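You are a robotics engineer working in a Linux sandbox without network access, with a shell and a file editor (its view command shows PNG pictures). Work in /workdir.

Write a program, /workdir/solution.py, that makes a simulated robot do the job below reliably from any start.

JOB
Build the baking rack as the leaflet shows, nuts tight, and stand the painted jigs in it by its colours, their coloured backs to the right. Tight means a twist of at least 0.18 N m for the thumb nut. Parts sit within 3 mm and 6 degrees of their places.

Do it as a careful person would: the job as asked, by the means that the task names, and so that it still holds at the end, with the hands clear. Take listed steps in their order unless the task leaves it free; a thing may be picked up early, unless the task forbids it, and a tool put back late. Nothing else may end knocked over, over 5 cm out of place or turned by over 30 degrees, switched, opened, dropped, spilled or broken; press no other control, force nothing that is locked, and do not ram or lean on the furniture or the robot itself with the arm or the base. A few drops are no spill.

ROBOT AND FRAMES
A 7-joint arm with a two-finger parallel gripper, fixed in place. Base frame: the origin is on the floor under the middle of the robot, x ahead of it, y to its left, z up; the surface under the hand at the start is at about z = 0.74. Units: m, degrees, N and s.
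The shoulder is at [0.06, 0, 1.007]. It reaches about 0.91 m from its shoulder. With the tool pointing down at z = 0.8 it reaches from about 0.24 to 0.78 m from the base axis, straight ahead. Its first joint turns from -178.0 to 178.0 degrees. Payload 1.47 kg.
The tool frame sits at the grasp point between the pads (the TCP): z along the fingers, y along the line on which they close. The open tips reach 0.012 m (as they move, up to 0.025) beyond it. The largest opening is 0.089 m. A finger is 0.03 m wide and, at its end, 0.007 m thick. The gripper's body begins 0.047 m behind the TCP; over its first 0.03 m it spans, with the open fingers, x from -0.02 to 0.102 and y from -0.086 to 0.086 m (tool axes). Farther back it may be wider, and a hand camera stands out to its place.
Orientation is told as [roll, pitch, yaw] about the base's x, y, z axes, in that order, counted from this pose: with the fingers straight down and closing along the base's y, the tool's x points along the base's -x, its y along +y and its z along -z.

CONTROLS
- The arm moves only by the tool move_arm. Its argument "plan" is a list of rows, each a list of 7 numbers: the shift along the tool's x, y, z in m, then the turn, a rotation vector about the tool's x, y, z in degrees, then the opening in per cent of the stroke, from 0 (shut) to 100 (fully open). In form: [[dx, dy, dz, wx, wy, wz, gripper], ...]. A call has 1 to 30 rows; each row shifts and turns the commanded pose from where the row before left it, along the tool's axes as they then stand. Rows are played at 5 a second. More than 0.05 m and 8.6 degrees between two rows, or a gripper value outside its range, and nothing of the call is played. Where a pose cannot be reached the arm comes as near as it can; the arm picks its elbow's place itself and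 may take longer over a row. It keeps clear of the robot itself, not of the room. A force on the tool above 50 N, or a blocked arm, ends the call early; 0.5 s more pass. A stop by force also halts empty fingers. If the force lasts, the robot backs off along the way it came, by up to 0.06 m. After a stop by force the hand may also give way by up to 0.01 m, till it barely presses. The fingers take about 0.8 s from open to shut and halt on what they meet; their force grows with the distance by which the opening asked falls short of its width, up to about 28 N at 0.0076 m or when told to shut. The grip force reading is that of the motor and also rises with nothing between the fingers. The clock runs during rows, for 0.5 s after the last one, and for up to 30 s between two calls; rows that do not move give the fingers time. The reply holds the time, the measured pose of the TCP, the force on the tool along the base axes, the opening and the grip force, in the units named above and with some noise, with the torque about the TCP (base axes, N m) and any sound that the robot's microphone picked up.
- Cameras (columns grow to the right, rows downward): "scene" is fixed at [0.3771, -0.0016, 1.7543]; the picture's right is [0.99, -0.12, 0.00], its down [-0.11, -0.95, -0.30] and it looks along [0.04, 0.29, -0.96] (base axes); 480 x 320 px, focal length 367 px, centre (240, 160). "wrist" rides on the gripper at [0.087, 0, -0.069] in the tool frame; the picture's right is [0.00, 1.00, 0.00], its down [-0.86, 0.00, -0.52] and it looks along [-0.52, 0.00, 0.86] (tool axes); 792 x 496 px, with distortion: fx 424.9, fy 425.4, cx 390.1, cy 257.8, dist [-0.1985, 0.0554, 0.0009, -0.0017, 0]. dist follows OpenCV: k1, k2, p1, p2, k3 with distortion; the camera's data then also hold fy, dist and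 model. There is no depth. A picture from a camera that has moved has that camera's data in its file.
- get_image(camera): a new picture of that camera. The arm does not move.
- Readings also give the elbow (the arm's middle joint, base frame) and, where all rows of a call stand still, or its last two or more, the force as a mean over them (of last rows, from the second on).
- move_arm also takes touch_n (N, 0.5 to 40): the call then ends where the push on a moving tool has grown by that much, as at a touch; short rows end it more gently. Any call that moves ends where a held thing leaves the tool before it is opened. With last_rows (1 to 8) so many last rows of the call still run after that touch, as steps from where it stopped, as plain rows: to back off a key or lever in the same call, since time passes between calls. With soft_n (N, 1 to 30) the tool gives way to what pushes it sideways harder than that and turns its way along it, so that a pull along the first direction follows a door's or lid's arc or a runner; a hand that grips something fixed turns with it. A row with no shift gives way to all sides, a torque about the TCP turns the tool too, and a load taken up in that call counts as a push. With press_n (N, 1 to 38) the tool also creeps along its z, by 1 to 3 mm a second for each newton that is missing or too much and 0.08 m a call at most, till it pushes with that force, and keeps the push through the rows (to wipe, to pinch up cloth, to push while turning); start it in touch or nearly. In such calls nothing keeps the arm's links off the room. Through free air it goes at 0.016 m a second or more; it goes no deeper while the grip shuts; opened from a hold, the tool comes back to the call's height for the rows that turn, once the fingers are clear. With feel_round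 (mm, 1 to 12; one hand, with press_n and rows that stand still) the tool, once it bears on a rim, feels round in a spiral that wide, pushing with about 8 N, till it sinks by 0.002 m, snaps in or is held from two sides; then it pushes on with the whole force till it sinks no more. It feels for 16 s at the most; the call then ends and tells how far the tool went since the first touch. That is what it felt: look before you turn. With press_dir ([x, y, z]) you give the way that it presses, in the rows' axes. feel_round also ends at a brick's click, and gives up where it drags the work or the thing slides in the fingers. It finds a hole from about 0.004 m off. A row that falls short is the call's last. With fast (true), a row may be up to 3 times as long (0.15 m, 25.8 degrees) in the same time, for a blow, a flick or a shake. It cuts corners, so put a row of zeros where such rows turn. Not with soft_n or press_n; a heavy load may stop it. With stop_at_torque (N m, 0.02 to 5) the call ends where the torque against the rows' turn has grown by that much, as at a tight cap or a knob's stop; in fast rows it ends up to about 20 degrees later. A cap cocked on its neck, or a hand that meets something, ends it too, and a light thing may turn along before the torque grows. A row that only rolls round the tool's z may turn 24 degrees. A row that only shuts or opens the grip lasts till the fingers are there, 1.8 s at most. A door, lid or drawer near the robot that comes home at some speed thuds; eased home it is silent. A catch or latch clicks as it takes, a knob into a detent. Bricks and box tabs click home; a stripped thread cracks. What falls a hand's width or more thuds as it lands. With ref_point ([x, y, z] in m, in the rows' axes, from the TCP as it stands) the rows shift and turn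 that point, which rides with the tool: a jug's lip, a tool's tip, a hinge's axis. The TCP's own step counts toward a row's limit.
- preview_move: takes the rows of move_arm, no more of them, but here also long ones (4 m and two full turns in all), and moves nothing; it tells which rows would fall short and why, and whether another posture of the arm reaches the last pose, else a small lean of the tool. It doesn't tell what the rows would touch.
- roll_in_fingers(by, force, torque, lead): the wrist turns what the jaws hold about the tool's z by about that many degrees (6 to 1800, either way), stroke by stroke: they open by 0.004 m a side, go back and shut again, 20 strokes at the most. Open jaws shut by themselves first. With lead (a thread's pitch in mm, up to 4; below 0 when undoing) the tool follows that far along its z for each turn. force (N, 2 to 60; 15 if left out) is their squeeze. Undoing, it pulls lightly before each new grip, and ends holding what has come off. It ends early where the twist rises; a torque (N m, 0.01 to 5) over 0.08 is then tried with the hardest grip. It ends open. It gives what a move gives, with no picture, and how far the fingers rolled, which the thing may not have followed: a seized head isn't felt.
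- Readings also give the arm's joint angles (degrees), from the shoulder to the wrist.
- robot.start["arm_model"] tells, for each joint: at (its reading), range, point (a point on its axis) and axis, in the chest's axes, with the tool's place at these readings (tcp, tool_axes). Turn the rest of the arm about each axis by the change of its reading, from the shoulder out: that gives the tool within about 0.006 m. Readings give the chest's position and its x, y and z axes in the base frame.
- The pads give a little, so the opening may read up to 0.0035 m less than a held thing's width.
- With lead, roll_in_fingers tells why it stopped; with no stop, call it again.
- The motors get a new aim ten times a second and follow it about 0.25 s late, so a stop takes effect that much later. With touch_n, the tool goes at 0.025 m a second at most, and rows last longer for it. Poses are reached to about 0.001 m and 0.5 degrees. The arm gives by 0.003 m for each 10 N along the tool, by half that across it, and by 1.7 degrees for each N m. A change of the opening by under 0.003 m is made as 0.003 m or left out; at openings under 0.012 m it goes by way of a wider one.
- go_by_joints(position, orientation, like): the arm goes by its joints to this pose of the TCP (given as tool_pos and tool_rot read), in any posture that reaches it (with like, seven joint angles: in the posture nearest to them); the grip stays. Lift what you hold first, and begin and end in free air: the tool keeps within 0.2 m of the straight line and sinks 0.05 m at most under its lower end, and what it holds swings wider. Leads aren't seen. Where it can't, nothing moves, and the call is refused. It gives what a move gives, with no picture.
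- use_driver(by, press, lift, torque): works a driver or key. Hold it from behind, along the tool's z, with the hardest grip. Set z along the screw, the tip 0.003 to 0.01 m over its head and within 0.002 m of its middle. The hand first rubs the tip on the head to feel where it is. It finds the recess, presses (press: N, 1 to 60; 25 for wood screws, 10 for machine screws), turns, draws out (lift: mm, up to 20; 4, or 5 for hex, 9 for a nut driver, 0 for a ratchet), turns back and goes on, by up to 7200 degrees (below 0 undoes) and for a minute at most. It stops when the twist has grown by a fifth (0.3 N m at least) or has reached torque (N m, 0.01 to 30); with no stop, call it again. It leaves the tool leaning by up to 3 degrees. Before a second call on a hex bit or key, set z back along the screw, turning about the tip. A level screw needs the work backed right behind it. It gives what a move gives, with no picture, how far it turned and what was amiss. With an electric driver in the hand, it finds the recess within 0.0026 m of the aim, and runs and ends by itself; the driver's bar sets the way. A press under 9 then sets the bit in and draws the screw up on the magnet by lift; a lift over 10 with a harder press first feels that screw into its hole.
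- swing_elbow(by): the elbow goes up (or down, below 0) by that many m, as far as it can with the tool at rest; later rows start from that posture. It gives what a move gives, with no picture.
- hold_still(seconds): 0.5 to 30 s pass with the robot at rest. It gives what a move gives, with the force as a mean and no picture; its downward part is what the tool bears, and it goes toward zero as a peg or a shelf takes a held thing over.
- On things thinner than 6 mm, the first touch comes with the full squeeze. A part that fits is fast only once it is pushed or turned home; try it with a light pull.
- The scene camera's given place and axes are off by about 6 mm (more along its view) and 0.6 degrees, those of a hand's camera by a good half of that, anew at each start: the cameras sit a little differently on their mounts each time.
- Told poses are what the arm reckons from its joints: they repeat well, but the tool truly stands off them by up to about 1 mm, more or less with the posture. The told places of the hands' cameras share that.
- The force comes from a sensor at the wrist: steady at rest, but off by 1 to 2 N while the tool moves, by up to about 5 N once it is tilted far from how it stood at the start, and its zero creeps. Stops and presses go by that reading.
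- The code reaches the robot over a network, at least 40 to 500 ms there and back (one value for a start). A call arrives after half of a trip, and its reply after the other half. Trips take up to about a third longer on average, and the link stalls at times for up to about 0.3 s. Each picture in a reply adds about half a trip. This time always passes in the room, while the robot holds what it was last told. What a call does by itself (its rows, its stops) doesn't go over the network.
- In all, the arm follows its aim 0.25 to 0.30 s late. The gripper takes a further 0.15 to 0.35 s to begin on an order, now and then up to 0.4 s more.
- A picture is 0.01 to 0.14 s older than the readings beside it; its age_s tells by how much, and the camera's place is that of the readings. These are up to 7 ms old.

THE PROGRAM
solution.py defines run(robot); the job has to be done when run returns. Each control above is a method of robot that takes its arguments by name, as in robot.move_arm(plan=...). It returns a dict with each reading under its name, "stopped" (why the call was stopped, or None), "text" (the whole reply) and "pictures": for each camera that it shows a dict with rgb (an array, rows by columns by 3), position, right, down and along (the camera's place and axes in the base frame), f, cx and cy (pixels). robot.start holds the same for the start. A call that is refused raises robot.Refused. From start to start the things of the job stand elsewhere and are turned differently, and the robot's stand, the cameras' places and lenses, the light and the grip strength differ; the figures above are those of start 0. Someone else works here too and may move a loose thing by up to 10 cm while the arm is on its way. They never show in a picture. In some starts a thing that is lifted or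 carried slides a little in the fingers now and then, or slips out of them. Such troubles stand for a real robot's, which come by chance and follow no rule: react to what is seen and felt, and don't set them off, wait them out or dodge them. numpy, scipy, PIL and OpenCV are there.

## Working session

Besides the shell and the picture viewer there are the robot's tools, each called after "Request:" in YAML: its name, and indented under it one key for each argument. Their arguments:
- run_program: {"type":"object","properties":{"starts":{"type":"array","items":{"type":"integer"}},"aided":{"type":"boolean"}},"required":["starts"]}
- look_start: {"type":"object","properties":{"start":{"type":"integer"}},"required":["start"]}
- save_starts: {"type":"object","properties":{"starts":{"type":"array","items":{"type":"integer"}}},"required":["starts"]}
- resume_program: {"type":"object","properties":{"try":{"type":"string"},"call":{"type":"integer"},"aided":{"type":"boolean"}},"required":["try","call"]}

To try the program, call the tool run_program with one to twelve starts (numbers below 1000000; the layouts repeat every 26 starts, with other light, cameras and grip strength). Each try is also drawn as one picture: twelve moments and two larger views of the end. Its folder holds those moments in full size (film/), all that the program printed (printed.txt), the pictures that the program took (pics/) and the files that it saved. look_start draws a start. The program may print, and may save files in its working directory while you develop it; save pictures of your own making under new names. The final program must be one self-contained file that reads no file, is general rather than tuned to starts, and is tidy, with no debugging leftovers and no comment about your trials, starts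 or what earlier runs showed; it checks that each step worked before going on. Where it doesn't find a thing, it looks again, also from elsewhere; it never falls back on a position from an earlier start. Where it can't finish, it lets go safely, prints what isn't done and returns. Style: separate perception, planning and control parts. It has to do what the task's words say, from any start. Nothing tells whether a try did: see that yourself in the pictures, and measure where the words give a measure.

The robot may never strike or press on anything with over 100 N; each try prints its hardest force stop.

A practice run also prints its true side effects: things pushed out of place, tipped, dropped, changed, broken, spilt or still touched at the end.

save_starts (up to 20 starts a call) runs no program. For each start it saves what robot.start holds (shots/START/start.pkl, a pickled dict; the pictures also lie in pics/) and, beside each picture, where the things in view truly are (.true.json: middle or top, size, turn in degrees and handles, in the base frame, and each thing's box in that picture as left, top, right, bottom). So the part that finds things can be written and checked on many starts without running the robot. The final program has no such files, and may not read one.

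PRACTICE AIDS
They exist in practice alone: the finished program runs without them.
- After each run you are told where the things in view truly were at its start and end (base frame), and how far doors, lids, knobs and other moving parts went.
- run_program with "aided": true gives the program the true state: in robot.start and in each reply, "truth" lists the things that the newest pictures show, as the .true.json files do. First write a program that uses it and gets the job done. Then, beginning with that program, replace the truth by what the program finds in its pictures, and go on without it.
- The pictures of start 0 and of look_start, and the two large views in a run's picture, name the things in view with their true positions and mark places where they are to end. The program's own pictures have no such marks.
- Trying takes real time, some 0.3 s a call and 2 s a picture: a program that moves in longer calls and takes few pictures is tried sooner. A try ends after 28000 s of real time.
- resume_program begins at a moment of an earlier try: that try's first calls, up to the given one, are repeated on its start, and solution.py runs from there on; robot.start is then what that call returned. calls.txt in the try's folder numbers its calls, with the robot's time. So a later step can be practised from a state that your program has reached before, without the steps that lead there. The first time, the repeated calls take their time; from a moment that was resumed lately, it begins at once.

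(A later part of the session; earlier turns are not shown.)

```bash
cd /workdir && cut -c1-110 runs/014_start2/printed.txt | head -30
```

```text
pink jig [72. 91.  6.] 0
touch t8 err [ 0.4  0.  -0.4] [-0.21  0.07 -0.06] w0.0 g22 F [-0.2 -0.2  0.6] stopped in row 6: the force on t
press t9 err [ 0.5  0.1 -0.4] [-0.14  0.   -0.06] w0.0 g22 F [-0.3 -0.1  2.3] 
drag t11 err [18.1 17.9 -0.4] [-0.14  0.14 -0.06] w0.0 g22 F [-1.  -1.3  4.8] 
moved [26. -0.]
bronze jig [ 10. 131.   6.] 0
touch t20 err [ 0.1  0.3 -1. ] [ 0.    0.14 -0.16] w0.0 g22 F [0.2 0.1 0.4] stopped in row 6: the force on the
press t21 err [ 0.3  0.6 -1.1] [ 0.    0.14 -0.06] w0.0 g23 F [-0.9 -1.5  4.8] 
drag t23 err [18.  17.6 -1.3] [ 0.    0.14 -0.06] w0.0 g23 F [-1.5 -1.5  5. ] 
moved [26.  0.]
pink jig [ -67. -131.    5.] 0
touch t33 err [ 0.2 -0.1  0.5] [-0.   -0.28 -0.06] w0.0 g23 F [-0.1  0.1  0.2] stopped in row 5: the force on 
press t34 err [1.1 1.6 0.6] [ 0.07 -0.5  -0.06] w0.0 g22 F [ 0.3 -1.2  8.6] 
drag t36 err [-15.5  18.    0.4] [ 0.07 -0.64 -0.26] w0.0 g22 F [ 2.8 -2.2  8.9] 
moved [21. -2.]
SLOTS
plan blue jig ((('flanks', 1), -15, 0, 12), np.float64(0.1), 15, 8)
shut t47 err [ 0.5  0.1 -0.3] [-0.05 -0.09 -0.04] w12.5 g27 F [0.4 0.1 0. ] 
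in 0 -4 t57 err [-0.5  0.4  1.3] [0.25 0.12 0.2 ] w12.5 g28 F [-0.6  0.4  0.1] stopped in row 12: the force on
rests [-7.4  0.1 14.4]
plan bronze jig ((('flanks', 1), -15, 0, 12), np.float64(0.1), 15, 8)
shut t68 err [ 0.  -0.  -0.2] [-0.   -0.09 -0.07] w12.5 g28 F [ 0.2  0.4 -0.2] 
in 0 -2 t78 err [-0.1  0.7  1.7] [-0.08  0.26 -0.01] w12.5 g28 F [-0.4  0.5  0.5] stopped in row 12: the force
rests [-8.2 -0.1 13.4]
plan bronze jig ((('flanks', 1), -15, 0, 12), np.float64(0.1), 15, 8)
shut t90 err [0.  0.7 0.3] [ 0.12  0.07 -0.12] w12.5 g28 F [-0.1  0.2  0.1] 
in 0 -6 t100 err [-0.1 -0.   1.2] [-0.06 -0.05  0.17] w12.5 g28 F [ 0.1 -0.2  0.4] stopped in row 12: the forc
rests [-8.2  0.6 13.4]
plan green jig ((('flanks', 1), 0, 0, 12), np.float64(0.1), 0, 0)
shut t113 err [0.5 0.4 0.2] [0.1  0.07 0.03] w12.5 g28 F [-0.3  0.3  0.2] 
```

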